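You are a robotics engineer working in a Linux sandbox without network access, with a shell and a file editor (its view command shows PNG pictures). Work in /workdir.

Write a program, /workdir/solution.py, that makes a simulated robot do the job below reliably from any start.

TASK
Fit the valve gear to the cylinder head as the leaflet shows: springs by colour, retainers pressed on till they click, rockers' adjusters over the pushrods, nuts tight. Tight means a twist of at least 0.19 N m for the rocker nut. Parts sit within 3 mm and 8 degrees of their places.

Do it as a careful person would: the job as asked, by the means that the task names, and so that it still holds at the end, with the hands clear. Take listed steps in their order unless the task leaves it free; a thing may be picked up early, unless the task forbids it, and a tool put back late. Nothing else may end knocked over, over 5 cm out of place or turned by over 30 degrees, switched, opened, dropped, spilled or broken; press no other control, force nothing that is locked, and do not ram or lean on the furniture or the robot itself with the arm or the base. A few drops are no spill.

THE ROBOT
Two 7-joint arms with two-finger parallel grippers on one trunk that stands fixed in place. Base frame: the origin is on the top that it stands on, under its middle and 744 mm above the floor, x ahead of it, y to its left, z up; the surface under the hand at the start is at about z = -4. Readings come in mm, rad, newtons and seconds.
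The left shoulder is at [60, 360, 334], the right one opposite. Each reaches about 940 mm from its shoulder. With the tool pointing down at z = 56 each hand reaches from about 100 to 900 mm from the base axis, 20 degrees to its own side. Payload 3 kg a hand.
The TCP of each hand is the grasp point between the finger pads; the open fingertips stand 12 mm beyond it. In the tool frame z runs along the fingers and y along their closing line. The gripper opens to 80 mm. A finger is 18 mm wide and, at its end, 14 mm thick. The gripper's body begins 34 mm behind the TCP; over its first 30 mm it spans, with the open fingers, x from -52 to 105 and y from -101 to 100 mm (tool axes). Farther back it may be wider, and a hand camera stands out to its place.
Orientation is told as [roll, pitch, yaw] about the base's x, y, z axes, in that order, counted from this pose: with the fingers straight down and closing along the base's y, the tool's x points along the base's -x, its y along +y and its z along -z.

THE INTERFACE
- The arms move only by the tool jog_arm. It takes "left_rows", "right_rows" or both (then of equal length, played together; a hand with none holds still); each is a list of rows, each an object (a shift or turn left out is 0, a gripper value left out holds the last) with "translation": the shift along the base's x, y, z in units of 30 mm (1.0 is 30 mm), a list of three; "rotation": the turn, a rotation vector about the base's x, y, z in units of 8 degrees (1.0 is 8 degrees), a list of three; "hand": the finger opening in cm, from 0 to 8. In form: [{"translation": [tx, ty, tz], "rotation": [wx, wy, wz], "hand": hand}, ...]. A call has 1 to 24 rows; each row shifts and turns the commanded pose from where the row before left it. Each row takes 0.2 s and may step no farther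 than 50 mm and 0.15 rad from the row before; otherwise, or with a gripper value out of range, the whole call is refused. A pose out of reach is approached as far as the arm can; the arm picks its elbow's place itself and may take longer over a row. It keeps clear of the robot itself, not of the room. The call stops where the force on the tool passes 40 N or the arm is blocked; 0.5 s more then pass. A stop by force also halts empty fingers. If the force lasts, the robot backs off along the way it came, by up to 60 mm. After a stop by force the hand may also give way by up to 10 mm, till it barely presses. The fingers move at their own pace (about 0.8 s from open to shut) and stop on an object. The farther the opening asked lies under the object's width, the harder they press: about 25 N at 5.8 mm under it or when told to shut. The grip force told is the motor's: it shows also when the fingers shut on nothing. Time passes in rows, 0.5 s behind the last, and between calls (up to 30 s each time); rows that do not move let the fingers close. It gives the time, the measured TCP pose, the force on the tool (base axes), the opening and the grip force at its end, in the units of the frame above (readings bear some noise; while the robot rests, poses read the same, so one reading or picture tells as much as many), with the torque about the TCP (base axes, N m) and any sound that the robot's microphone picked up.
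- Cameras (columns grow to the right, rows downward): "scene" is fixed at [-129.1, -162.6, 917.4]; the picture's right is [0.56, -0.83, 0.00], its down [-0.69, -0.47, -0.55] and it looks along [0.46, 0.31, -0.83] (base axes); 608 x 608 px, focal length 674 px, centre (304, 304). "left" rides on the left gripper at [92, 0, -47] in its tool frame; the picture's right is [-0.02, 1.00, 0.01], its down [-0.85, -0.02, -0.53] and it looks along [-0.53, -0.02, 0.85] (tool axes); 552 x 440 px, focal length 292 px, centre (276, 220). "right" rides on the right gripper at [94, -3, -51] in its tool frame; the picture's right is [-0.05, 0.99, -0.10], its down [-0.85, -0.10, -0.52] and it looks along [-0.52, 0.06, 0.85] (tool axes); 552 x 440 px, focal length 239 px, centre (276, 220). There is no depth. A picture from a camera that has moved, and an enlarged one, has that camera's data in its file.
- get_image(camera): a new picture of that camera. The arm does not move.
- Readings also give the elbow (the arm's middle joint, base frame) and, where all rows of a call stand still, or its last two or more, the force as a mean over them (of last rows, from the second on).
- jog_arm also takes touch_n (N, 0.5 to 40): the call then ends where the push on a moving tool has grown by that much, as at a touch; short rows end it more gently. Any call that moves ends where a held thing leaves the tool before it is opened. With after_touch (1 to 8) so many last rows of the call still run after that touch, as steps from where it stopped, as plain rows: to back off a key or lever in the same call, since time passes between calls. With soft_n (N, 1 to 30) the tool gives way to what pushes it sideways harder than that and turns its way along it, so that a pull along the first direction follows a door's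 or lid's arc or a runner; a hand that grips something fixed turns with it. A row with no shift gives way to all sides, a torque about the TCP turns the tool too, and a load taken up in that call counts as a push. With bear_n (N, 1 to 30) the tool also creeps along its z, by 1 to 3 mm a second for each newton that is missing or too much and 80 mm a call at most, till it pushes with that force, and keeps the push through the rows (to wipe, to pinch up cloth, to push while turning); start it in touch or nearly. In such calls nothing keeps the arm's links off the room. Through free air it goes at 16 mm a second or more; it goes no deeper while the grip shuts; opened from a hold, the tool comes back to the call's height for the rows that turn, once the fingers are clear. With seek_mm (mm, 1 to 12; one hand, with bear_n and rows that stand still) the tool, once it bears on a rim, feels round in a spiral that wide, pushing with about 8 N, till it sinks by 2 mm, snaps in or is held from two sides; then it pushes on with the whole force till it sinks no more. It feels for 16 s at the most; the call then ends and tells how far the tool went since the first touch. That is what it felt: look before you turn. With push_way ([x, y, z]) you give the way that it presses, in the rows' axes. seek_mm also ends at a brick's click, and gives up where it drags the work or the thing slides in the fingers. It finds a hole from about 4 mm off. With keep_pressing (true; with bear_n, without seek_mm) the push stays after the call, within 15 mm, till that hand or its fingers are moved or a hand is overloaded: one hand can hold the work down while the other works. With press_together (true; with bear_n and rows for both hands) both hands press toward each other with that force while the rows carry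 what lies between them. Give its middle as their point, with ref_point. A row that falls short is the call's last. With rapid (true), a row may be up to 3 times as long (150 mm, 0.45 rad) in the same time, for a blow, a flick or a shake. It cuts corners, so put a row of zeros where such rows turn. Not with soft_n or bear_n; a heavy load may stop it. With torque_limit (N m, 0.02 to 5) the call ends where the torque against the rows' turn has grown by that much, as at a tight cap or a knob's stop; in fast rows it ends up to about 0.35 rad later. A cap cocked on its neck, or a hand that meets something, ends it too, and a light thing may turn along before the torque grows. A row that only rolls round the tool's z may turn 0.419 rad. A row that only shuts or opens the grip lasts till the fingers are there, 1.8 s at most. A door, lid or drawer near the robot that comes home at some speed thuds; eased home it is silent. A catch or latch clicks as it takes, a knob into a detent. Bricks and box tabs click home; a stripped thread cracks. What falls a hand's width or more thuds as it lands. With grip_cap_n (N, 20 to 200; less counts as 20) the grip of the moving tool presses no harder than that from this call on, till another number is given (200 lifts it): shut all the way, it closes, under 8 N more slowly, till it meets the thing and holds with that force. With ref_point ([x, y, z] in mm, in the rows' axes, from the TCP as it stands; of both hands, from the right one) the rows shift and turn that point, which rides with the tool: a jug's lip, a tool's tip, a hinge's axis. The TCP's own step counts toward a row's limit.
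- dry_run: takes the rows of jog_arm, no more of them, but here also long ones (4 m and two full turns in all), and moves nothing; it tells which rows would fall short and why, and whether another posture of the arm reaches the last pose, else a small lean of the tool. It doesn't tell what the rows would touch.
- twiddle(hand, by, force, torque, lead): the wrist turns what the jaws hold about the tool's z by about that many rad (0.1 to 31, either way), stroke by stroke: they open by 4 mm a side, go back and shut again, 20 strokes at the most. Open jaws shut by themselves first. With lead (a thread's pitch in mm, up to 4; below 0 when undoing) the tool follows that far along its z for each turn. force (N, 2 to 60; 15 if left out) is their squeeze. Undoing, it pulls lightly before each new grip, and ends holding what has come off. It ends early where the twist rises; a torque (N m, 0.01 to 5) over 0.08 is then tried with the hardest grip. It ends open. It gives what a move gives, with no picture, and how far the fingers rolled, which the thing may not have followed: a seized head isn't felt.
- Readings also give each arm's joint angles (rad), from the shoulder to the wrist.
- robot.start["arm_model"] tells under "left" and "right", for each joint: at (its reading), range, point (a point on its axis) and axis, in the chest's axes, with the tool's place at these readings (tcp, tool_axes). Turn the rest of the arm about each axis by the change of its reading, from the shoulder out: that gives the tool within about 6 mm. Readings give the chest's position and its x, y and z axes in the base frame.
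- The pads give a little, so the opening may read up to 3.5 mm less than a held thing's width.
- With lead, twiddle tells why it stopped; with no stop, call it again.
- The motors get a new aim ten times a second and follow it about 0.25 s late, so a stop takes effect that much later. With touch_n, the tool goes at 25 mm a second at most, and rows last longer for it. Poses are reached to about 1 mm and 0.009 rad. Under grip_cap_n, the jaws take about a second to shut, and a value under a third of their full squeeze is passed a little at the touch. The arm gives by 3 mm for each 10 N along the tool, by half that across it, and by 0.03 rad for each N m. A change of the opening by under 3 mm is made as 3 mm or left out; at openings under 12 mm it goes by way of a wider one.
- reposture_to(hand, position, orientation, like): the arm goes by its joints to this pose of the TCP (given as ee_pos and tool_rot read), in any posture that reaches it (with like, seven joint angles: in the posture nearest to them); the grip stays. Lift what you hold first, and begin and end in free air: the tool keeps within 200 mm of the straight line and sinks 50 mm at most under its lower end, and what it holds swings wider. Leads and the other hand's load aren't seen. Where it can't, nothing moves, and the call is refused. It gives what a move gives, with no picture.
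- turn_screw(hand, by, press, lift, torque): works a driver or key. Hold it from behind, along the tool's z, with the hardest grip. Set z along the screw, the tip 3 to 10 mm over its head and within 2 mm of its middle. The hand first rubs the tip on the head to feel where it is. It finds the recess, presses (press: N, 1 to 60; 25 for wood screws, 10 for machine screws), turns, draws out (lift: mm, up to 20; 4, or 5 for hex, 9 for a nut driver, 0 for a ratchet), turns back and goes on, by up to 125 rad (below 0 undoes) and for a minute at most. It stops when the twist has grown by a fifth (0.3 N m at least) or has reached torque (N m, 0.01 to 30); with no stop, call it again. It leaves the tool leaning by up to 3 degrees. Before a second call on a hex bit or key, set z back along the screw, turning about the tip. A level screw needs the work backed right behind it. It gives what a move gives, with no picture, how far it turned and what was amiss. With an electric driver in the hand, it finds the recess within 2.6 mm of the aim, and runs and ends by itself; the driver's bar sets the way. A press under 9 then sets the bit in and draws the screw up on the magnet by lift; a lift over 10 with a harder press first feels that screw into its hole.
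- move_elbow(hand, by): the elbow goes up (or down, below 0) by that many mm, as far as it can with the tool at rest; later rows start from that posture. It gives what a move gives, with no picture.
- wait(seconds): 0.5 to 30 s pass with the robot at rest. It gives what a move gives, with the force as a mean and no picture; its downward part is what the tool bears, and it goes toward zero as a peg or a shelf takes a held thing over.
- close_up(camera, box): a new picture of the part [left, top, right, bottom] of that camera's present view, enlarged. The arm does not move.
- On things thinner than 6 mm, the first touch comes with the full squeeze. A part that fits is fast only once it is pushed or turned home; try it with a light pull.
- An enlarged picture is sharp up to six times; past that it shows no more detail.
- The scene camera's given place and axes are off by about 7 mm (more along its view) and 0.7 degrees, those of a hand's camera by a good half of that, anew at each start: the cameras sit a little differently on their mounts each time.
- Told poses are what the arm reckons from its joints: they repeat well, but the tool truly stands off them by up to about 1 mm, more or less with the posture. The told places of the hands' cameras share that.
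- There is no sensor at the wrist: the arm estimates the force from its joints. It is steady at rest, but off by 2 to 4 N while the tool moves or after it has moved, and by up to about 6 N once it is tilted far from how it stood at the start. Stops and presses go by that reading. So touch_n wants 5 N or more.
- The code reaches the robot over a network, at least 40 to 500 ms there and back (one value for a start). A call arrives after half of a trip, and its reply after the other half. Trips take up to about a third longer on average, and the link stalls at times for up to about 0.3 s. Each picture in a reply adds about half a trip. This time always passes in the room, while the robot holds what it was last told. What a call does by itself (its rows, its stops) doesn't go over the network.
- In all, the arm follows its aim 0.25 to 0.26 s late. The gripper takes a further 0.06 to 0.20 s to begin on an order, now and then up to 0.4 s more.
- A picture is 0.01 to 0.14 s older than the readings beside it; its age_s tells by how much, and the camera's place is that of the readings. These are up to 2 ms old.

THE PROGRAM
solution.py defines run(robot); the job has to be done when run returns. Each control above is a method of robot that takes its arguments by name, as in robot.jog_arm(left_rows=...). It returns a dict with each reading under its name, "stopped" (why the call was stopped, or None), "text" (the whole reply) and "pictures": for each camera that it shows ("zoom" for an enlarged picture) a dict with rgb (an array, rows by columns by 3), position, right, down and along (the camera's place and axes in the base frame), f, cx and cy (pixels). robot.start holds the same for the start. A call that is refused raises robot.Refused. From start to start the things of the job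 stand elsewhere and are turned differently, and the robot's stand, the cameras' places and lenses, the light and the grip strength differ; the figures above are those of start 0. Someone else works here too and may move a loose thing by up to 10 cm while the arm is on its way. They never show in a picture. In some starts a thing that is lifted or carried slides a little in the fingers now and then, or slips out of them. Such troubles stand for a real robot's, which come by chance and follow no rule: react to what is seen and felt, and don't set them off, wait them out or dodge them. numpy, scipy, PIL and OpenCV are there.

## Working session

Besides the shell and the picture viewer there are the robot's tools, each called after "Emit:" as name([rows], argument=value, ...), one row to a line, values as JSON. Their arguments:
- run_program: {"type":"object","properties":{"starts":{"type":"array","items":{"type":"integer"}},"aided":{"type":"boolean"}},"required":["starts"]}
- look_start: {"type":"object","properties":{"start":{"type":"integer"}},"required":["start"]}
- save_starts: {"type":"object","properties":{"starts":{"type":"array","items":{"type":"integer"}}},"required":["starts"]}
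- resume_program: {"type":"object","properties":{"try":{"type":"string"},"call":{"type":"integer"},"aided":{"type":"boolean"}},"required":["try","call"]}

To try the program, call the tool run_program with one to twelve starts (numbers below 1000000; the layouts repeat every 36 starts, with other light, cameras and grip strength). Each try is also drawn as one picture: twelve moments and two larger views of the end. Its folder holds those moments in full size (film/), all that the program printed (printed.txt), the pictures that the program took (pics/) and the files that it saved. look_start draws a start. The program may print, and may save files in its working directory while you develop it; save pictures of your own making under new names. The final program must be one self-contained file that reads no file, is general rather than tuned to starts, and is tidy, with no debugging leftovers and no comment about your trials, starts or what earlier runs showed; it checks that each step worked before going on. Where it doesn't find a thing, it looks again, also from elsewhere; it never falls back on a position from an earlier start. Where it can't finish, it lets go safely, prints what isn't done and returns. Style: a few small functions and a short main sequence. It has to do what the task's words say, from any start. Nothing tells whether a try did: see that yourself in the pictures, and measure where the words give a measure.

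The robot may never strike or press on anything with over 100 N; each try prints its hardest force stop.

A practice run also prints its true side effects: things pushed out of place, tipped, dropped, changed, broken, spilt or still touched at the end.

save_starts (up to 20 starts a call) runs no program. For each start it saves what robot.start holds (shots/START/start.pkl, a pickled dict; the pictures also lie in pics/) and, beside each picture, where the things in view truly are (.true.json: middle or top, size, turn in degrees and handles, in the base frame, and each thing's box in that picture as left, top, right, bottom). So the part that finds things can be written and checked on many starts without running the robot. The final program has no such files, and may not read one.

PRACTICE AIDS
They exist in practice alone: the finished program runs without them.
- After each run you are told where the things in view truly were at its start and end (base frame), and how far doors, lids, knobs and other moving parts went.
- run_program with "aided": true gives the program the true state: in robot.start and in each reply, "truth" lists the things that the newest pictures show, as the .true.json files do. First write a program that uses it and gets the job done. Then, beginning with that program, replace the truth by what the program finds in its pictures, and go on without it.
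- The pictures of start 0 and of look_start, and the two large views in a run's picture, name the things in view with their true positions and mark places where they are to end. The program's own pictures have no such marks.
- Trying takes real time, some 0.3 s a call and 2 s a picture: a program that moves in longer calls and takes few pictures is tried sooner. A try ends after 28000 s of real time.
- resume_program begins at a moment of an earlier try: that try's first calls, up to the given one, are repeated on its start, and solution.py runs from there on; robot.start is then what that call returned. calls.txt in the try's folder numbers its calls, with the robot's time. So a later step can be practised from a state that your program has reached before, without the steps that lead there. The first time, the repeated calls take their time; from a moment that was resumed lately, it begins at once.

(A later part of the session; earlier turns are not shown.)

```bash
cd /workdir && awk '/===== retainer 4/,0' runs/038_start50/log.txt | grep -v " rep \|^   [a-z]\|^found\|^ranked\|^head\|TRUE\|get_image" | sed -E 's/stopped in row ([0-9]*) \([a-z ]*\):/STOP\1/; s/ t=[0-9.]*//' | grep -v "jog .*g0.0/" | cut -c1-175 | awk 'NR<=9 || !/#/ || /STOP|short|stops/' | head -72
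```

```text
===== retainer 4 call 696 t 1308.7
  #697 jog l  [262.3, 120.1, 159.7] [-0.002, -0.002, 0.069] F[1.1, -1.3, 1.1] Tz-0.08 g12.5/0.1
  #698 jog l  [266.7, 115.4, 201.9] [-0.002, -0.002, 0.069] F[-0.1, -0.7, -0.2] Tz0.06 g12.5/0.1
PICK retainer 4 right [206.3  247.92  10.82] lean 0.79 hand z [0. 0. 1.] gap 37 held [  2.46  -0.   -13.63] 0.76
  #699 jog r  [289.8, -709.4, 298.9] [0.002, 0.003, -0.201] F[-0.4, -1.7, 1.5] Tz-0.01 g36.5/0.1
  #700 jog l  [289.6, 709.5, 299.7] [0.0, 0.003, 0.204] F[-0.2, -0.8, -0.1] Tz-0.17 g12.5/0.0
  #703 jog r  [254.3, 19.6, 202.4] [-0.002, 0.007, 0.231] F[-0.7, -1.2, 0.9] Tz0.12 g36.5/0.1
  #708 dry_run r every row is in reach
  #709 jog r  [203.9, 247.3, 201.0] [-0.002, 0.0, 0.237] F[0.8, -2.2, 1.1] Tz0.27 g36.5/0.0
recheck retainer [206.3  247.92  10.82] [205.85 248.    12.59] 0.78 0.77
settled [206.31 247.99  11.08] 0.79 0.78
near [205.7  247.75  13.23] 0.81 0.71 0.66 q [ 1.19  0.65  0.15  1.92 -0.16  0.59  1.21]
grounded [205.7  247.75  13.23]
PRINT Trying again, as the right arm fell short.
PRINT Trying again, as no free way was found.
stock ['red spring', 'blue spring', 'blue spring', 'red spring'] 
PICK retainer 4 right [206.22 247.78  10.54] lean 0.79 hand z [0. 0. 1.] gap 36 held [ -2.47   0.   -13.96] 0.76
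  #765 dry_run r right hand would fall short: row 3 (row 3: the arm would meet the robot's body; short by 24.0 mm and 0.0 rad; no clear posture reaches the last pose f
PRINT Trying again, as the place was out of reach.
PICK retainer 4 right [206.22 247.78  10.54] lean 0.79 hand z [0. 0. 1.] gap 36 held [  2.47  -0.   -13.96] 0.76
recheck retainer [206.22 247.78  10.54] [206.04 247.38  12.09] 0.77 0.75
settled [206.46 247.65  11.08] 0.79 0.77
near [205.7  247.78  13.11] 0.8 0.68 0.67 q [ 1.09  0.66  0.25  1.91 -0.26  0.6   1.27]
grounded [205.7  247.78  13.11]
gap 0.0 24.0 25.0 [ 0.41 -0.   -0.  ]
PRINT Trying again, as the grip missed.
PICK retainer 4 right [189.7  254.84   5.18] lean 0.0 hand z [0.29 0.04 0.96] gap 36 held [  1.69   0.   -11.46] 0.3
recheck retainer [189.7  254.84   5.18] [190.28 255.89   7.4 ] 0.0 0.76
near [190.14 255.88   6.44] 0.0 0.69 0.7 q [ 0.9   0.78  0.45  1.79 -0.06  0.77  1.15]
grounded [190.89 255.94   5.18]
gap 23.0 24.0 23.7 [-0.14 -0.59 -0.23]
held [  2.99   0.17 -11.96] [-0.32 -0.    0.95] [0.54 0.54]
SET DOWN retainer 4 [387.83 -60.    15.68] 0.0
PRINT Trying again, as STOP10 the held thing left the tool; the commanded pose is now the measured one.
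PICK retainer 4 right [347.81 -30.14  16.68] lean 0.0 hand z [0. 0. 1.] gap 36 held [-0.    0.   -9.58] 0.0
recheck retainer [347.81 -30.14  16.68] [348.02 -30.68  17.22] 0.0 0.7
near [347.72 -30.83  17.18] 0.0 0.68 0.72 q [ 0.67  0.29  0.15  2.58 -0.17  0.27 -0.39]
grounded [347.85 -30.36  16.68]
gap 22.5 24.0 23.8 [-0.15 -0.34  0.44]
held [-0.12  0.03 -9.52] [-0.01 -0.    1.  ] [0.79 0.79]
INSERT retainer 4 right [253.65  70.47 102.67]
held [-0.36 -0.08 -9.36] [-0. -0.  1.] [0.82 0.82]
held [-0.46  0.06 -9.7 ] [-0.01 -0.    1.  ] [0.7 0.7]
short [-0.05  0.02  0.37]
held [-1.15  0.06 -9.06] [ 0.01 -0.    1.  ] [0.78 0.78]
miss [-0.7  -0.02  1.01] q [ 1.08  0.22  0.06  2.49 -0.02  0.44  1.09]
confirm retainer 4 [0.13 0.19 0.29] [-0.01 -0.    1.  ] 0.58
  #832 jog r {'touch_n': 6} [253.6, 70.8, 109.5] [0.001, -0.002, 0.075] F[-0.5, -2.1, 0.3] Tz-0.11 g12.5/0.1 STOP19 the force on the tool changed by as much as was asked; the 
top [ 0.05  0.48 -1.35]
  #833 jog r {'touch_n': 27} [253.7, 71.0, 109.5] [0.001, -0.002, 0.075] F[-1.4, -1.8, 1.1] Tz0.05 g12.5/0.6 STOP13 the force on the tool changed by as much as was asked; the 
pressed -1.3530932159117697 False
  #834 jog r {'touch_n': 32} [253.8, 70.9, 109.5] [0.001, -0.002, 0.075] F[0.2, -1.5, 3.0] Tz0.23 g12.5/0.4 STOP14 the force on the tool changed by as much as was asked; the c
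pressed -1.3530932159117697 False
  #835 jog r {'touch_n': 35} [253.8, 71.3, 109.5] [0.0, -0.002, 0.075] F[1.1, -1.1, 1.1] Tz0.08 g12.5/0.0 stops so far: 1, the hardest at 58 N STOP15 the force on the tool pas
pressed -1.3530932159117697 False
  #836 jog r  [253.6, 70.8, 119.3] [0.001, -0.004, 0.075] F[1.0, -3.7, 0.4] Tz0.03 g12.5/0.1 stops so far: 1, the hardest at 58 N
  #837 jog r  [253.7, 71.0, 119.4] [0.002, -0.003, 0.067] F[0.7, -3.2, -0.1] Tz0.02 g12.5/0.0 stops so far: 1, the hardest at 58 N
  #838 jog r {'touch_n': 6} [253.8, 70.8, 109.5] [0.002, -0.003, 0.067] F[0.9, -2.0, 0.9] Tz0.31 g12.5/0.4 stops so far: 1, the hardest at 58 N STOP11 the force on the tool ch
top [ 0.25  0.48 -1.35]
PRINT Trying again, as the retainer did not click.
  #839 jog r  [253.3, 69.9, 162.8] [0.002, -0.003, 0.067] F[0.4, -2.5, 0.3] Tz-0.03 g12.5/0.0 stops so far: 1, the hardest at 58 N
  #840 jog r  [253.3, 70.0, 162.7] [0.002, -0.003, 0.067] F[0.3, -2.5, 0.5] Tz-0.04 g12.5/0.1 stops so far: 1, the hardest at 58 N
confirm retainer 4 [-1.01 -0.09  2.18] [-0.01 -0.    1.  ] 0.58
  #842 jog r  [253.1, 70.2, 131.5] [0.0, 0.005, 0.066] F[0.4, -1.9, 0.7] Tz0.17 g12.5/0.2 stops so far: 1, the hardest at 58 N
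  #843 jog r {'touch_n': 6} [253.5, 70.7, 109.7] [0.0, 0.005, 0.066] F[1.0, -2.1, 2.3] Tz0.13 g12.5/0.0 stops so far: 1, the hardest at 58 N STOP19 the force on the tool chang
top [ 0.16  0.36 -1.23]
  #844 jog r {'touch_n': 27} [253.8, 71.2, 109.6] [0.0, 0.005, 0.066] F[0.7, -2.6, 4.4] Tz0.12 g12.5/0.1 stops so far: 1, the hardest at 58 N STOP13 the force on the tool chan
pressed -1.3342788495828586 False
  #845 jog r {'touch_n': 32} [253.9, 71.2, 109.5] [-0.004, 0.004, 0.066] F[0.8, -2.1, 3.9] Tz0.12 g12.5/0.0 stops so far: 2, the hardest at 58 N STOP14 the force on the tool p
pressed -1.434278849582853 False
  #846 jog r {'touch_n': 35} [254.3, 71.8, 109.5] [-0.002, 0.004, 0.066] F[0.4, -2.2, 4.1] Tz-0.1 g12.5/0.4 stops so far: 2, the hardest at 58 N STOP16 the force on the tool c
pressed -1.434278849582853 False
```

```bash
cd /workdir; wc -l src/*; cat src/h_work.py
```

```text
  130 src/a_geometry.py
   71 src/b_parts.py
  136 src/c_view.py
  191 src/d_find.py
  238 src/e_arm.py
  271 src/f_bench.py
  288 src/g_plan.py
  415 src/h_work.py
 1740 total
# ---------------------------------------------------------------- taking parts and setting them down

def withdraw(bench, arm, rise=50):
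    """Takes the hand back up to the lane."""
    lane, hover, near = route(bench, arm, arm.aim, rise)
    if distance(arm.aim, lane) > 3 or norm(turn_between(arm.aim, lane)) > 0.05:
        arm.jog(paced([arm.aim, near], 10))
        arm.go(hover, lane)


def approach(bench, arm, goal, target=None):
    """Brings the hand high above the goal, in a posture from which it can get there."""
    lane, hover, near = route(bench, arm, goal)
    arm.failures.append((goal, 8))
    bench.use(arm)
    arm.travel(lane)
    arm.adopt(best_posture(bench, arm, goal, bench.obstacles(target))[1])
    if not arm.can_follow([hover, near, goal]):
        arm.failures.append((goal, 30))
        raise Trouble("the place was out of reach")
    arm.go(hover)


def sighted(bench, part, *views):
    return fit_part(part.kind, bench.shapes, part.pose, views, sway=0.12 * (part.kind == "rocker" or part.lean > 0.1))


def disown(bench, part, view):
    bench.loose.remove(part)
    bench.find_parts([view])
    if bench.is_vacant(part.pose):
        bench.mistaken.append(part)
    raise Trouble("the part was not where it had been seen")


def adapted(bench, grip):
    """The grip, shifted to where its part has been seen last."""
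    def change(other):
        return distance(grip.held.pose, other.held.pose) + 30 * norm(turn_between(grip.hand, other.hand))

    best = min(grips(bench, grip.part), key=lambda other: change(other) + 0.2 * other.cost, default=None)
    if not best or change(best) > 9 or abs(best.held.lean - grip.held.lean) > 0.4:
        raise Trouble("the part lies otherwise than planned")
    return best


def home_in(bench, arm, grip):
    """Checks from high above and from close by how the part lies. Gives the grip that suits it."""
    part, above = grip.part, bench.look(arm)
    seen = sighted(bench, part, above)
    log('recheck', part.kind, part.place, seen.place, round(seen.lean, 2), round(seen.merit, 2))  # dev
    if seen.merit < 0.3 or norm((seen.place - part.place)[:2]) > 6:
        disown(bench, part, above)
    if part.kind == "rocker" or part.lean > 0.1:
        views = [above] + part.views
        seen = settle(sighted(bench, part, *views), bench.shapes, views)
        log('settled', seen.place, round(seen.lean, 2), round(seen.merit, 2))  # dev
        part.pose, part.views = seen.pose, seen.views
    arm.go(shifted(z=32) @ adapted(bench, grip).hand, step=20, touch_n=12)
    near = bench.look(arm)
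    seen = sighted(bench, part, above, near)
    check = sighted(bench, seen, near)
    log('near', seen.place, round(seen.lean, 2), round(seen.merit, 2), round(check.merit, 2), 'q', arm.joints)  # dev
    if check.views and check.merit < 0.22:
        disown(bench, part, near)
    if seen.views:
        bench.ground(seen)
    log('grounded', seen.place)  # dev
    part.pose = seen.pose
    return adapted(bench, grip)


def seize(bench, arm, grip):
    """Goes down on the part, shuts the fingers and lifts it."""
    arm.feel(shifted(z=5) @ grip.hand, 3, 7)
    if not arm.lower(grip.hand[2, 3], 2):
        if distance(arm.pose, grip.hand) > 3.5:
            raise Trouble("the fingers met something")
        arm.rise(0.8)
    opening = arm.gap
    if not arm.open(0):
        arm.rise(1.5)
        arm.open(0)
    bench.loose = [part for part in bench.loose if part is not grip.part]
    log('gap', arm.gap, round(grip.span, 1), round(grip.width, 1), arm.pose[:3, 3] - grip.hand[:3, 3])  # dev
    if not max(grip.span - 12, 5) < arm.gap < grip.width + 3:
        arm.open(opening)
        raise Trouble("the grip missed")
    arm.held = Part(grip.part.kind, frame(apply(inv(arm.pose), grip.hand[:3, 3]) * (1, 0, 1)) @ grip.held.pose)
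    arm.sure = abs(arm.gap + 1 - grip.span) < 3
    withdraw(bench, arm, 32)
    sight_held(bench, arm)


def search(bench, kind=None):
    """Looks for a part that has gone astray: first under the hand, then all over the bench."""
    if bench.lacks_part:
        bench.find_parts([bench.look(bench.active)])
    if bench.lacks_part:
        bench.survey()
    if kind and not any(part.kind == kind for part in bench.loose):
        bench.mistaken = []
        bench.survey()


def pick(bench, seat, parts):
    plan = plan_pick(bench, seat, parts)
    if plan[0] == np.inf:
        bench.counted = np.inf
    arm, goal, gap, grip = chosen(plan)
    log('PICK', seat, arm.side, grip.part.place, 'lean', round(grip.part.lean, 2), 'hand z', goal[:3, 2], 'gap', round(gap), 'held', grip.held.place, round(grip.held.lean, 2))  # dev
    arm.open(gap)
    approach(bench, arm, goal, grip.part)
    grip = home_in(bench, arm, grip)
    arm.go(shifted(z=24) @ grip.hand, step=8)
    seize(bench, arm, grip)
    arm.failures.pop()


def sight_held(bench, arm):
    """Updates how the part lies in the fingers. Gives the view, with the part among its screens."""
    if not arm.held:
        raise Trouble("the part slipped out of the fingers")
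    view, shape, axes = bench.look(arm), bench.shapes[arm.held.kind], abs(arm.held.pose[:3, :3].T)
    spread, fits = np.r_[axes @ (1.5, 0.2, 3), axes @ (0.005, 0.08, 0.005)], []
    for slip, tilt in itertools.product((0, 4), (0, 0.3, -0.3, 0.6, -0.6)):
        start = view.hand @ frame(-(6 + slip) * UP, (0, tilt, 0)) @ shifted(z=6) @ arm.held.pose
        pose, support = fit(shape, start, [view], spread, [10, 7, 5, 4, 3, 2])
        fits.append((pose, support - 0.15 * abs(tilt)))
    pose, support = max(fits, key=lambda f: f[1])
    if support > 0.25:
        arm.held.pose = inv(view.hand) @ pose
    arm.sure &= support > 0.3
    log('held', (inv(view.hand) @ pose)[:3, 3], (inv(view.hand) @ pose)[:3, 2], np.array([fits[0][1], support]))  # dev
    return view.but(screens=view.screens + [(shape, pose)])


def check_spot(bench, arm, place):
    spot, view = drum(*place[:2], 14, bench.board, bench.board), sight_held(bench, arm)
    log('spot', colour_share("mat", spot, [view]), view.shows(spot).mean())  # dev
    if view.shows(spot).mean() > 0.4 and colour_share("mat", spot, [view]) < 0.3:
        bench.bare = bench.bare[norm(bench.bare - spot.mean(0), axis=1) > 25]
        raise Trouble("the spot on the mat was not free")


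def set_down(bench, arm, seat):
    """Stands the held part on a free spot of the mat and looks at how it has come to rest."""
    _, goal = chosen(plan_drop(bench, resting_hands(bench, arm, seat), arm.gap))
    lane, hover, near = route(bench, arm, goal, 15)
    part = Part(seat.kind, goal @ arm.held.pose)
    log('SET DOWN', seat, part.place, round(part.lean, 2))  # dev
    approach(bench, arm, goal)
    check_spot(bench, arm, part.place)
    arm.go(near, step=20, touch_n=12)
    arm.feel(shifted(z=-4) @ goal, 2, 5)
    arm.failures.pop()
    seat.rests.append(part.place)
    arm.open(arm.gap + 10)
    arm.go(arm.aim @ shifted(z=14), shifted(z=25) @ arm.aim @ shifted(z=22), step=5)
    views = [bench.look(arm)]
    arm.go(hover)
    views.append(bench.look(arm))
    upright = frame(part.place) @ squared(part, UP)
    upright = shifted(z=bench.board - apply(upright, bench.shapes[seat.kind].corners)[:, 2].min()) @ upright
    part = settle(fit_part(seat.kind, bench.shapes, upright, views), bench.shapes, views)
    log('rests', part.place, round(part.lean, 2), round(part.merit, 2))  # dev
    if part.merit > 0.35:
        bench.ground(part)
        bench.loose.append(part)
    else:
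        bench.find_parts(views[1:])
    arm.go(lane)


# ---------------------------------------------------------------- fitting

def aligned(bench, arm, seat):
    """The hand's pose that has the part in its seat, by one picture of both the part and the head."""
    if not bench.track_head(sight_held(bench, arm)):
        bench.counted = np.inf
        raise Trouble("the head was not where it had been seen")
    if arm.held.lean > 0.27:
        raise Trouble("the part has tilted in the fingers")
    yaw = 0 if seat.step == "rocker" else yaw_of(inv(bench.head) @ arm.pose @ arm.held.pose)
    return bench.seated(seat).pose @ turned(z=yaw) @ inv(arm.held.pose)


def thread_on(bench, arm, seat):
    """One try at lowering the held part onto its seat. Tells whether it got there, or was lost on the way."""
    goal, entry, slack = aligned(bench, arm, seat), seat.entry * bench.scale, seat.slack * bench.scale
    arm.go(shifted(z=entry + 4) @ goal, step=4)
    arm.lower(goal[2, 3] - 1.5, slack + 1.5)
    log('short', arm.pose[:3, 3] - goal[:3, 3])  # dev
    if arm.held and arm.pose[2, 3] - goal[2, 3] > slack:
        arm.seek()
        arm.lower(goal[2, 3] - 1.5, slack + 1.5)
        log('sought', arm.pose[:3, 3] - goal[:3, 3])  # dev
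    if arm.held:
        sight_held(bench, arm)
        log('miss', apply(arm.pose, arm.held.place) - bench.seated(seat).place, 'q', arm.joints)  # dev
        if not bench.is_home(seat, arm.pose @ arm.held.pose):
            arm.go(shifted(z=entry + 9) @ goal, step=6)
            return False
    return True


def insert(bench, arm, seat):
    """Puts the held part on its seat and lets it go."""
    arm.sure = arm.clicked = False
    _, goal = chosen(plan_drop(bench, fitting_hands(bench, arm, seat, arm.held), arm.gap))
    log('INSERT', seat, arm.side, goal[:3, 3])  # dev
    approach(bench, arm, goal)
    goal, seat.yaw = aligned(bench, arm, seat), yaw_of(goal)
    arm.go(shifted(z=seat.entry * bench.scale + 9) @ goal, step=20, touch_n=12)
    if not any(thread_on(bench, arm, seat) for _ in range(3)):
        raise Trouble("the part would not go on")
    arm.failures.pop()
    if seat.step == "nut" and arm.held:
        run_down(bench, arm, seat)
    elif arm.held:
        arm.open(arm.gap + 8)
    arm.rise(22)


def over_seat(bench, seat, height):
    """The upright hand with its fingertips this high above the seated part's middle."""
    return frame(bench.seated(seat).place + (height + 12) * UP, seat.yaw * UP)


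def is_seen_home(bench, arm, seat):
    above = over_seat(bench, seat, (82 - seat.place[2]) * bench.scale + 14)
    arm.rise(above[2, 3] - arm.aim[2, 3])
    arm.travel(above)
    view = bench.look(arm)
    bench.track_head(view)
    seated, shape = bench.seated(seat), bench.shapes["rod top" if seat.step == "pushrod" else seat.kind]
    pose, support = max((fit(shape, shifted(z=z) @ seated.pose, [view], [1, 1, 1, 0.03, 0.03, 0.02], [6, 4, 3, 2, 2])
                         for z in np.arange(0, seat.slack, 3)), key=lambda f: f[1])
    log('confirm', seat, pose[:3, 3] - seated.place, pose[:3, 2], round(support, 2))  # dev
    return support > 0.5 and bench.is_home(seat, pose)


def touch_top(bench, arm, seat, start=9):
    """Sets the fingertips on the part, either side of its hole. Gives its height above its seat."""
    top, gap = bench.shapes[seat.kind].solids[0][:, 2].max(), {"pushrod": 0, "nut": 16}.get(seat.step, 13)
    above = over_seat(bench, seat, top + start)
    arm.rise(above[2, 3] - arm.aim[2, 3])
    if abs(arm.gap - gap) > 2:
        arm.open(gap)
    arm.travel(above)
    arm.lower(above[2, 3] - start - 6, 10)
    log('top', arm.pose[:3, 3] - over_seat(bench, seat, top)[:3, 3])  # dev
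    return arm.pose[2, 3] - above[2, 3] + start


def check_by_touch(bench, arm, seat):
    """Feels whether the part is down on its seat. One that has stuck higher up is taken off again."""
    height = touch_top(bench, arm, seat, seat.entry * bench.scale + 9)
    if height < -4:
        seat.yaw = None
        raise Trouble("the part was not on its seat")
    if height > seat.slack * bench.scale + 1:
        part = Part(seat.kind, shifted(z=height - 2.5) @ bench.seated(seat).pose)
        grip = Grip(bench, part, over_seat(bench, seat, HOLD[seat.kind] * bench.scale + height - 2.5), 0)
        arm.rise(8)
        arm.open(grip.width + 10)
        seize(bench, arm, grip)
        raise Trouble("the part had stuck above its seat")


def click_home(bench, arm, seat):
    """Presses the retainer down with the fingertips, slowly and harder each time, till it clicks."""
    for force in (27, 32, 35):
        if not arm.clicked:
            arm.feel(shifted(z=-18) @ arm.aim, 1, force)
            log('pressed', arm.pose[2, 3] - over_seat(bench, seat, 4.5 * bench.scale)[2, 3], arm.clicked)  # dev
    if not arm.clicked and abs(touch_top(bench, arm, seat)) > 1:
        raise Trouble("the retainer did not click")


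def run_down(bench, arm, seat):
    """Spins the nut down its thread, stroke by stroke, till it stops."""
    start = over_seat(bench, seat, 1.5)
    stroke = max(free_stroke(bench, arm, start), 0.6)
    if not arm.held or arm.held.lean > 0.06 or abs(arm.held.place[0]) > 2:
        arm.open(25 * bench.scale + 12)
    for _ in range(int(48 / stroke)):
        if not arm.held:
            arm.roll(arm.wrist(start) - arm.wrist(arm.aim))
            arm.go(start, step=5, touch_n=12)
        arm.held = None
        seat.snug = arm.twiddle(stroke, 1.2 * bench.scale)
        if seat.snug:
            return


def tighten(bench, arm, seat):
    """The pads slip on the nut's side before it is tight, so the fingertips finish it, pressed on its top."""
    if not seat.snug:
        run_down(bench, arm, seat)
    seat.snug, twists = False, []
    nut_yaw(bench, arm, seat)  # dev
    if abs(touch_top(bench, arm, seat)) < 2.5:
        top = frame((*bench.seated(seat).place[:2], arm.pose[2, 3]), seat.yaw * UP)
        for n in range(10):
            twist = arm.grind(top @ turned(z=-0.13 * (n % 4)), 25 / bench.scale)
            log('twist', twist)  # dev
            nut_yaw(bench, arm, seat)  # dev
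            twists += [] if twist is None else [twist]
            if len(twists) > 2 and np.mean(twists[-4:]) > TIGHT:
                return
    raise Trouble("the nut did not come tight")


def secure(bench, arm, seat):
    """Checks that the part is on its seat, and fastens it if it needs that."""
    if not is_seen_home(bench, arm, seat) or seat.step == "retainer":
        check_by_touch(bench, arm, seat)
    if seat.step == "retainer":
        click_home(bench, arm, seat)
    if seat.step == "nut":
        tighten(bench, arm, seat)
    bench.record(bench.fitted + [seat])


# ---------------------------------------------------------------- the job

def advance(bench, seat):
    """Takes the next step toward filling the seat. Tells whether it is filled."""
    arm = bench.active
    if not arm.held and seat.yaw is not None:
        secure(bench, arm, seat)
        return True
    seat.yaw = None
    withdraw(bench, arm)
    if not arm.held:
        search(bench, seat.kind)
        rate_seat(bench, seat)
        pick(bench, seat, bench.loose)
    elif arm.held.kind != seat.kind:
        set_down(bench, arm, Seat(arm.held.kind, 0))
    elif arm.sure and fitting_cost(arm, seat, arm.held) < handover_cost(seat) + 3:
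        insert(bench, arm, seat)
    else:
        set_down(bench, arm, seat)
    return False


def make_way(bench, seats):
    """Moves a part that the gear on these seats would hem in. Tells whether none is left."""
    withdraw(bench, bench.active)
    if bench.active.held:
        set_down(bench, bench.active, Seat(bench.active.held.kind, 0))
    search(bench)
    for seat, part in hemmed_in(bench, seats):
        pick(bench, seat, [part])
        return False
    return True


def persist(action, tries, bench, subject):
    """Repeats an action till it is done. Tells whether it got so far."""
    for arm in bench.arms:
        arm.failures = arm.failures[-8:]
    for _ in range(tries):
        try:
            if action(bench, subject):
                return True
        except (Trouble, bench.active.robot.Refused) as trouble:
            print(f"Trying again, as {trouble}.")
    return False


def fill(bench, seat):
    if not persist(advance, 32, bench, seat):
        raise Trouble(f"{seat} could not be fitted")


def prepare(bench):
    for arm in bench.arms:
        raised = shifted(z=max(330 - arm.aim[2, 3], 0)) @ arm.aim
        arm.go(raised, shifted(x=min(450 - raised[0, 3], 0)) @ raised)
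    for _ in range(3):
        try:
            return bench.measure()
        except Trouble as trouble:
            print(f"Looking again, as {trouble}.")
    raise Trouble("the bench could not be made out")


def stand_clear(bench):
    arm = bench.active
    if bench.shapes:
        withdraw(bench, arm)
    if arm.held:
        set_down(bench, arm, Seat(arm.held.kind, 0))
    arm.park()


def run(robot):
    bench = Bench(robot)
    try:
        prepare(bench)
        for step in STEPS:
            seats = [Seat(colour if step == "spring" else step, n) for n, colour in enumerate(bench.colours)]
            persist(make_way, 8, bench, seats)
            for seat in seats:
                fill(bench, seat)
    except (Trouble, robot.Refused) as trouble:
        left = list(itertools.product(STEPS, range(1, 5)))[len(bench.fitted):]
        print(f"Stopped, as {trouble}. Not done:", ", ".join(f"{step} {n}" for step, n in left))
    try:
        stand_clear(bench)
    except (Trouble, robot.Refused) as trouble:
        print(f"The hand could not be parked: {trouble}")
```

```bash
cd /workdir; cat src/e_arm.py; cat dev/wrap.py; cat dev/mk.py
```

```text
# ---------------------------------------------------------------- the arms

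class Trouble(Exception):
    """A step did not work."""


class Chain:
    """An arm's joints. The methods take many postures at once."""

    def __init__(self, start, side):
        model, chest = start["arm_model"][side], np.array(start["chest axes"])
        self.points, self.axes = model["point"] @ chest + start["chest position"], model["axis"] @ chest
        self.at, self.tool = model["at"], hand_pose(start, side)
        self.low, self.high = np.transpose(model["range"])

    def forward(self, postures):
        """The hand's poses, and a point on each joint's axis and its direction."""
        links = np.tile(np.eye(4), (len(postures), 7, 1, 1))
        turns = (postures - self.at)[..., None] * self.axes
        links[..., :3, :3] = Rotation.from_rotvec(turns.reshape(-1, 3)).as_matrix().reshape(-1, 7, 3, 3)
        links[..., :3, 3] = self.points - (links[..., :3, :3] @ self.points[..., None])[..., 0]
        for n in range(1, 7):
            links[:, n] = links[:, n - 1] @ links[:, n]
        points, axes = ((links[..., :3, :3] @ v[..., None])[..., 0] for v in (self.points, self.axes))
        return links[:, 6] @ self.tool, points + links[..., :3, 3], axes

    def reach(self, postures, goal, steps=3, free=1):
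        """The postures after the least motion that takes the hand to the goal, and by how many mm they miss it."""
        for _ in range(steps):
            hands, points, axes = self.forward(postures)
            turn = Rotation.from_matrix(goal[:3, :3] @ hands[:, :3, :3].swapaxes(1, 2)).as_rotvec()
            error = np.c_[goal[:3, 3] - hands[:, :3, 3], 300 * turn]
            slopes = np.concatenate([np.cross(axes, hands[:, None, :3, 3] - points), 300 * axes], 2) * free
            change = (slopes @ np.linalg.solve(slopes.swapaxes(1, 2) @ slopes + 30 * np.eye(6), error[..., None]))[..., 0]
            postures = postures + change / np.maximum(2 * abs(change).max(1, keepdims=True), 1)
        return postures, norm(error, axis=1)

    def balls(self, postures):
        """The middles of balls, 55 mm in radius, in the shoulder (3), elbow (2), forearm (2) and wrist (5)."""
        hands, points, axes = self.forward(postures)
        shoulder, elbow, wrist = points[:, 1], points[:, 3], points[:, 5]
        return np.stack([shoulder + aside * axes[:, 1] for aside in (-65, 0, 65)]
                        + [elbow + aside * axes[:, 3] for aside in (-60, 60)]
                        + [wrist + share * (elbow - wrist) - aside * axes[:, 5]
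                           for share, aside in ((0.6, 0), (0.3, 55), (0, 78), (0, 0))]
                        + [(hands @ (0, 0, z, 1))[:, :3] for z in (150, 200, 250)], 1)


class Arm:
    KEEP_OUT = 320

    def __init__(self, robot, side):
        self.robot, self.side, self.reply = robot, side, robot.start
        self.sign = 1 if side == "left" else -1
        self.shoulder = np.array([60.0, 360.0 * self.sign])
        self.aim, self.chain = self.pose, Chain(robot.start, side)
        self.parked = frame((290, 710 * self.sign, 300), 0.2 * self.sign * UP)
        self.at_rest = self.postures(self.parked, [-1.15])
        self.mount, self.gain, self.held = np.eye(4), np.float32(1), None
        self.sure, self.clicked, self.failures = False, False, []

    @property
    def pose(self):
        return hand_pose(self.reply, self.side)

    @property
    def gap(self):
        return self.reply[self.side + "_finger_gap"]

    @property
    def joints(self):
        return np.array(self.reply[self.side + "_joint angles"])

    @property
    def load(self):
        """The upward force on the hand and the torque about the vertical."""
        return np.array([self.reply[self.side + "_wrist_force"][2], self.reply[self.side + "_torque"][2]])

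    def radius(self, pose):
        return norm(pose[:2, 3] - self.shoulder)

    def easy_yaw(self, place):
        """The yaw that leaves the wrist in the middle of its range."""
        x, y = place[:2] - self.shoulder
        return np.arctan2(y, x) - self.sign * np.pi / 4

    def wrist(self, pose):
        return (yaw_of(pose) - self.easy_yaw(pose[:3, 3]) + np.pi) % (2 * np.pi) - np.pi

    def strain(self, pose):
        """A cost that grows toward the ends of the reach and near poses that have failed."""
        radius = self.radius(pose @ shifted(z=180))
        spare = np.array([radius - 205 - 0.45 * min(pose[2, 3], 150), 790 - radius, 360 + self.sign * pose[1, 3],
                          60 * (2.75 - abs(self.wrist(pose)))])
        failed = sum(weight / (1 + norm(turn_between(pose, other)) / 0.1 + distance(pose, other) / 4)
                     for other, weight in self.failures if distance(pose, other) < 25)
        return (30 / spare).sum() + failed if spare.min() > 0 else np.inf

    def pushed_out(self, pose, radius=KEEP_OUT):
        return frame([*(pose[:2, 3] - self.shoulder) * max(radius / self.radius(pose) - 1, 0), 0]) @ pose

    def drawn_in(self, pose):
        """The pose, brought near enough to the shoulder for the elbow to swing freely."""
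        home = np.array([340, self.shoulder[1], pose[2, 3]]) - pose[:3, 3]
        return next(near for near in (frame(share * home) @ pose for share in np.linspace(0, 1, 41)) if self.radius(near) < 430)

    def way(self, start, goal):
        """Poses from start to goal that go round the arm's own foot and keep the wrist in range."""
        ends = np.array([[*p[:3, 3], self.wrist(p), *turn_between(turned(z=yaw_of(p)), p)] for p in (start, goal)])
        radius = min(self.KEEP_OUT, self.radius(start), self.radius(goal))
        poses = []
        for state in np.linspace(*ends, 7)[1:]:
            place = self.pushed_out(frame(state[:3]), radius)[:3, 3]
            poses.append(frame(place, state[4:]) @ turned(z=state[3] + self.easy_yaw(place)))
        return poses

    def postures(self, pose, swings):
        """The arm's postures for an upright hand, with the upper arm rolled by each of the swings."""
        azimuth = self.sign * self.easy_yaw(pose[:3, 3]) + np.pi / 4
        seeds = [(-azimuth - swing, -0.3, swing, 2.5, swing / 2, 0.9, self.sign * self.wrist(pose) - np.pi / 4) for swing in swings]
        return self.chain.reach(np.array(seeds), pose, 10, np.arange(7)[:, None] != 2)[0]

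    def rows(self, poses):
        return {self.side + "_rows": [
            {"translation": ((b[:3, 3] - a[:3, 3]) / 30).tolist(), "rotation": (np.degrees(turn_between(a, b)) / 8).tolist()}
            for a, b in zip([self.aim] + poses, poses)]}

    def can_follow(self, poses):
        return "short" not in self.robot.dry_run(**self.rows(poses))["text"]

    def jog(self, poses, **how):
        self.note(self.robot.jog_arm(**self.rows(poses), **how), poses[-1])

    def note(self, reply, aim):
        """Keeps the reckoned aim of the motors near to what the arm reads."""
        self.reply = reply
        arrived = not reply["stopped"] and distance(aim, self.pose) < 3
        self.aim = blend(aim, self.pose, 0.4) if arrived else self.pose
        self.clicked |= any(sound in reply.get("heard", "") for sound in ("snap", "click"))
        if self.gap < 4:
            self.held = None

    def follow(self, poses, step=36.0, **how):
        """Moves through the poses. Tells whether it got to the end or was stopped."""
        poses = paced([self.aim] + poses, step)
        for first in range(0, len(poses), 24):
            chunk = poses[first:first + 24]
            self.jog(chunk, **how)
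            if self.reply["stopped"]:
                return False
            if distance(chunk[-1], self.pose) > (5 if "short" in self.reply["text"] else 13):
                raise Trouble(f"the {self.side} arm fell short")
        return True

    def go(self, *poses, step=36.0, **how):
        if not self.follow(list(poses), step, **how):
            raise Trouble(self.reply["stopped"])

    def travel(self, goal, *beyond):
        self.go(*self.way(self.aim, goal), *beyond)

    def feel(self, goal, step=5.0, force=9):
        """A slow straight move that ends at a touch. Tells whether it got to the goal."""
        return self.follow([goal], step, touch_n=force)

    def lower(self, height, slack):
        """Creeps down to a height; a touch that comes early is tried once more. Tells whether it got there."""
        for _ in range(2):
            if self.feel(shifted(z=height - self.aim[2, 3]) @ self.aim, 1.4, 6):
                return True
            if self.aim[2, 3] < height + slack:
                break
        return False

    def rise(self, by):
        if by > 0:
            self.go(shifted(z=by) @ self.aim, step=10)

    def seek(self):
        """Feels round for the way in, then eases off."""
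        self.jog([self.aim] * 4, bear_n=9, seek_mm=3)
        self.jog([shifted(z=2) @ self.aim])
        self.aim = self.pose

    def grind(self, top, force):
        """Presses the fingertips on a face at this pose and turns them. Gives the twist, or None after a stop by force."""
        self.go(shifted(z=2.5) @ top)
        idle = self.load
        self.jog(paced([self.aim, shifted(z=-7) @ top], 0.9))
        if not self.reply["stopped"]:
            pressed = shifted(z=-np.clip((force + idle[0] - self.load[0]) / 2.8, 1, 3.5)) @ self.aim
            self.jog(paced([self.aim, pressed], 1.2) + [pressed @ turned(z=-0.04 * n) for n in range(1, 11)], torque_limit=0.5)
        twist, forced = self.load[1], "torque" not in (self.reply["stopped"] or "torque")
        self.jog(paced([self.aim, shifted(z=5 if self.reply["stopped"] else 13) @ self.aim], 4))
        self.aim = self.pose
        return None if forced else twist - self.load[1]

    def roll(self, angle):
        self.jog([self.aim @ turned(z=a) for a in np.linspace(0, angle, int(abs(angle) / 0.38) + 2)[1:]])

    def twiddle(self, by, lead):
        """Turns a nut between the fingers. Tells whether it has run home."""
        reply = self.robot.twiddle(hand=self.side, by=float(by), lead=float(lead), torque=0.12)
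        self.note(reply, hand_pose(reply, self.side))
        return "twist" in (reply["stopped"] or "")

    def open(self, gap):
        """Moves the fingers. Tells whether that went without a stop."""
        self.held = None
        self.note(self.robot.jog_arm(**{self.side + "_rows": [{"hand": float(np.clip(gap, 0, 80)) / 10}]}), self.aim)
        return not self.reply["stopped"]

    def adopt(self, posture, slack=0.25):
        """Swings the elbow into a posture, bit by bit, so that the hand stays where it is."""
        start, aim, step = self.joints, self.aim, 0.4 if self.aim[2, 3] < 280 else 0.8
        if abs(posture - start).max() > slack:
            with contextlib.suppress(self.robot.Refused):
                for like in np.linspace(start, posture, int(abs(posture - start).max() / step) + 2)[1:]:
                    self.note(self.robot.reposture_to(
                        hand=self.side, position=aim[:3, 3].tolist(), like=like.tolist(),
                        orientation=Rotation.from_matrix(aim[:3, :3]).as_euler("xyz").tolist()), aim)

    def relax(self, slack=0.9):
        if self.radius(self.aim) > 440:
            self.go(self.drawn_in(self.aim))
        self.adopt(self.postures(self.aim, [0])[0], slack)

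    def park(self):
        """Gets out of the other arm's way, with the bulge of the shoulder turned aside."""
        if distance(self.parked, self.pose) > 20:
            self.relax()
            self.travel(self.parked)
        self.adopt(self.at_rest[0], 0.5)

    def picture(self):
        return View(self.robot.get_image(camera=self.side)["pictures"][self.side], self.pose, self.gap)




# ======== dev recorder (not part of the final program)
import pickle as _pk, time as _tm, traceback as _tb, builtins as _bi
_real_run = run
_LOG = None
def log(*a):
    if _LOG: _bi.print(*a, file=_LOG, flush=True)
class _Rec:
    def __init__(s, robot):
        s._r = robot; s.start = robot.start; s.Refused = robot.Refused; s.n = 0
        s.f = open('replies.pkl', 'wb'); s.save('start', {}, robot.start)
    def save(s, name, k, o):
        d = dict(o); d['pictures'] = {c: {a: b for a, b in p.items() if a != 'rgb'} for c, p in (o.get('pictures') or {}).items()}
        _pk.dump((s.n, name, k, d), s.f); s.f.flush()
    def __getattr__(s, name):
        def call(**k):
            try:
                o = getattr(s._r, name)(**k)
            except s._r.Refused as e:
                s.n += 1; s.save(name, k, {'refused': str(e)}); log(f'  #{s.n} {name} REFUSED {e}'); raise
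            s.n += 1; s.save(name, k, o)
            h = k.get('hand') or k.get('camera') or ('left' if 'left_rows' in k else 'right')
            extra = [l[:150] for l in o['text'].split('\n') if not l.startswith(('left_', 'right_', 'chest', 'time_s', 'left joints', 'right joints'))]
            kk = {a: b for a, b in k.items() if not a.endswith('_rows') and a not in ('hand', 'camera')}
            if h + '_ee_pos' in o and name != 'get_image':
                log(f"  #{s.n} {name[:3]} {h[0]} t={o['time_s']} {kk or ''} {o[h+'_ee_pos']} {o[h+'_tool_rot']} F{o[h+'_wrist_force']} Tz{o[h+'_torque'][2]} g{o[h+'_finger_gap']}/{o[h+'_grasp_force']}", *extra)
            else:
                log(f'  #{s.n} {name} {h[0]}', *(extra if name == 'dry_run' else []))
            if h + '_ee_pos' in o: s.last = o
            if name == 'get_image' and o.get('truth') and _KIND and h != 'scene' and s.last[h + '_finger_gap'] > 3:
                T = [t for t in o['truth'] if _NAMES.get(t['name']) == _KIND[-1]]
                T = sorted(T, key=lambda t: norm(np.subtract(t['centre'], s.last[h + '_ee_pos'])[:2]))[:1]
                log('     TRUE', *[(t['centre'], t['yaw'], t['tilt']) for t in T])
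            return o
        return call
def run(robot):
    global _LOG
    _LOG = open('log.txt', 'w'); np.set_printoptions(precision=2, suppress=True, linewidth=200)
    globals()['print'] = lambda *a: (log('PRINT', *a), a[0].startswith('Stopped') and _bi.print(a[0]) if isinstance(a[0], str) else 0)
    try:
        _real_run(_Rec(robot))
    except Exception:
        log(_tb.format_exc()); _bi.print('CRASH', _tb.format_exc().split('\n')[-2])
    log('cpu', _tm.process_time())

_KIND = []
_NAMES = {'red valve spring':'red spring','blue valve spring':'blue spring','spring retainer':'retainer','rocker nut':'nut','pushrod':'pushrod','rocker arm':'rocker'}
_fill, _prepare = fill, prepare
def fill(b, seat):
    if any((f.step, f.station) == (seat.step, seat.station) for f in b.fitted): return
    skip = '_ONLY' in globals() and not _ONLY(b, seat)
    if skip and _KIND: return
    _KIND.append(seat.kind); n = b.arms[0].robot.n
    log('=====', seat, 'call', n, 't', b.active.reply['time_s'])
    d = {k: getattr(b, k) for k in ('head', 'scale', 'leaflet', 'cloths', 'rack', 'mat', 'bare', 'wall', 'colours', 'counted')}
    d.update(loose=[(p.kind, p.pose, p.merit) for p in b.loose], fitted=[(f.kind, f.step, f.station) for f in b.fitted], active=b.arms.index(b.active), call=n, **{a.side: (a.mount, a.gain) for a in b.arms})
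    _pk.dump(d, open(f'state_{seat.step}{seat.station + 1}.pkl', 'wb'))
    if len(_KIND) == 1: _pk.dump(d, open('cal.pkl', 'wb'))
    if not skip: _fill(b, seat)
def prepare(b):
    if '_STATE' not in globals(): return _prepare(b)
    import base64, zlib
    d = _pk.loads(zlib.decompress(base64.b64decode(_STATE))); vars(b).update(d)
    b.loose = [Part(*p) for p in d['loose']]; b.active = b.arms[d['active']]; b.shapes = part_shapes(b.scale); b.record([Seat(f[0], f[2]) for f in d['fitted']])
    for a in b.arms: a.mount, a.gain = d[a.side]
_stand_clear = stand_clear
def stand_clear(b):
    _stand_clear(b)
    r = b.arms[0].robot; c = r.start['pictures'].get('scene') or r.get_image(camera='scene')['pictures']['scene']
    for name, P in (('leaflet', b.leaflet[b.leaflet[:, 2] < 240]), ('end', apply(b.head, b.body.corners))):
        if (name == 'end') == bool(b.fitted) and len(P):
            q = (P - c['position']) @ np.c_[c['right'], c['down'], c['along']]; px = np.clip(q[:, :2] / q[:, 2:] * c['f'] + (c['cx'], c['cy']), 0, 607)
            cv2.imwrite(name + '.png', r.close_up(camera='scene', box=[*px.min(0).astype(int).tolist(), *px.max(0).astype(int).tolist()])['pictures']['zoom']['rgb'][..., ::-1])
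def nut_yaw(b, arm, seat):
    r = arm.robot
    if not r.start.get('truth'): return
    c = r.start['pictures'].get('scene') or r.get_image(camera='scene')['pictures']['scene']; P = b.seated(seat).place
    o = r.close_up(camera=arm.side, box=[100, 200, 450, 439])
    log('NUT', *[(t['centre'][2], t['yaw']) for t in o.get('truth') or [] if t['name'] == 'rocker nut' and norm(np.subtract(t['centre'], P)[:2]) < 9])
# mk.py [RUN STATE [only-expression]] -> dev solution.py
import sys,glob,zlib,base64,pickle
s=''.join(open(f).read() for f in sorted(glob.glob('/workdir/src/*.py')))+open('/workdir/dev/wrap.py').read()
a=sys.argv[1:]
if a and a[0]!='-':
    b=open(f'/workdir/runs/{a[0]}/state_{a[1]}.pkl','rb').read(); print('call',pickle.loads(b)['call'])
    s+=f'_STATE = {base64.b64encode(zlib.compress(b))!r}\n'
if len(a)>2: s+=f'_ONLY = lambda b, seat: {a[2]}\n'
open('/workdir/solution.py','w').write(s)
import re,ast,builtins
src=''.join(open(f).read() for f in sorted(glob.glob('/workdir/src/*.py')))
have=set(re.findall(r'def (\w+)',src))|{n.attr for n in ast.walk(ast.parse(src)) if isinstance(n,ast.Attribute) and isinstance(n.ctx,ast.Store)}|{'KEEP_OUT','PARKED'}
for o,at in set(re.findall(r'\b(bench|arm|seat|part|grip|view|self|held|active|seen)\.(\w+)',src)):
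    if at not in have: print('LINT attr',o,at)
T=ast.parse(src); names=set(dir(builtins))|{'log','trouble'}
for n in ast.walk(T):
    if isinstance(n,ast.Name) and isinstance(n.ctx,ast.Store): names.add(n.id)
    if isinstance(n,(ast.FunctionDef,ast.ClassDef)): names.add(n.name)
    if isinstance(n,ast.arg): names.add(n.arg)
    if isinstance(n,ast.alias): names.add(n.asname or n.name)
for n in {n.id for n in ast.walk(T) if isinstance(n,ast.Name)}-names: print('LINT name',n)
import symtable
top=symtable.symtable(src,'s','exec'); G={x.get_name() for x in top.get_symbols() if x.is_assigned() or x.is_imported()}|set(dir(builtins))|{'log','trouble'}
def walk(t):
    for x in t.get_symbols():
        if x.is_global() and x.get_name() not in G: print('LINT global',t.get_name(),x.get_name())
    for c in t.get_children(): walk(c)
walk(top)
```

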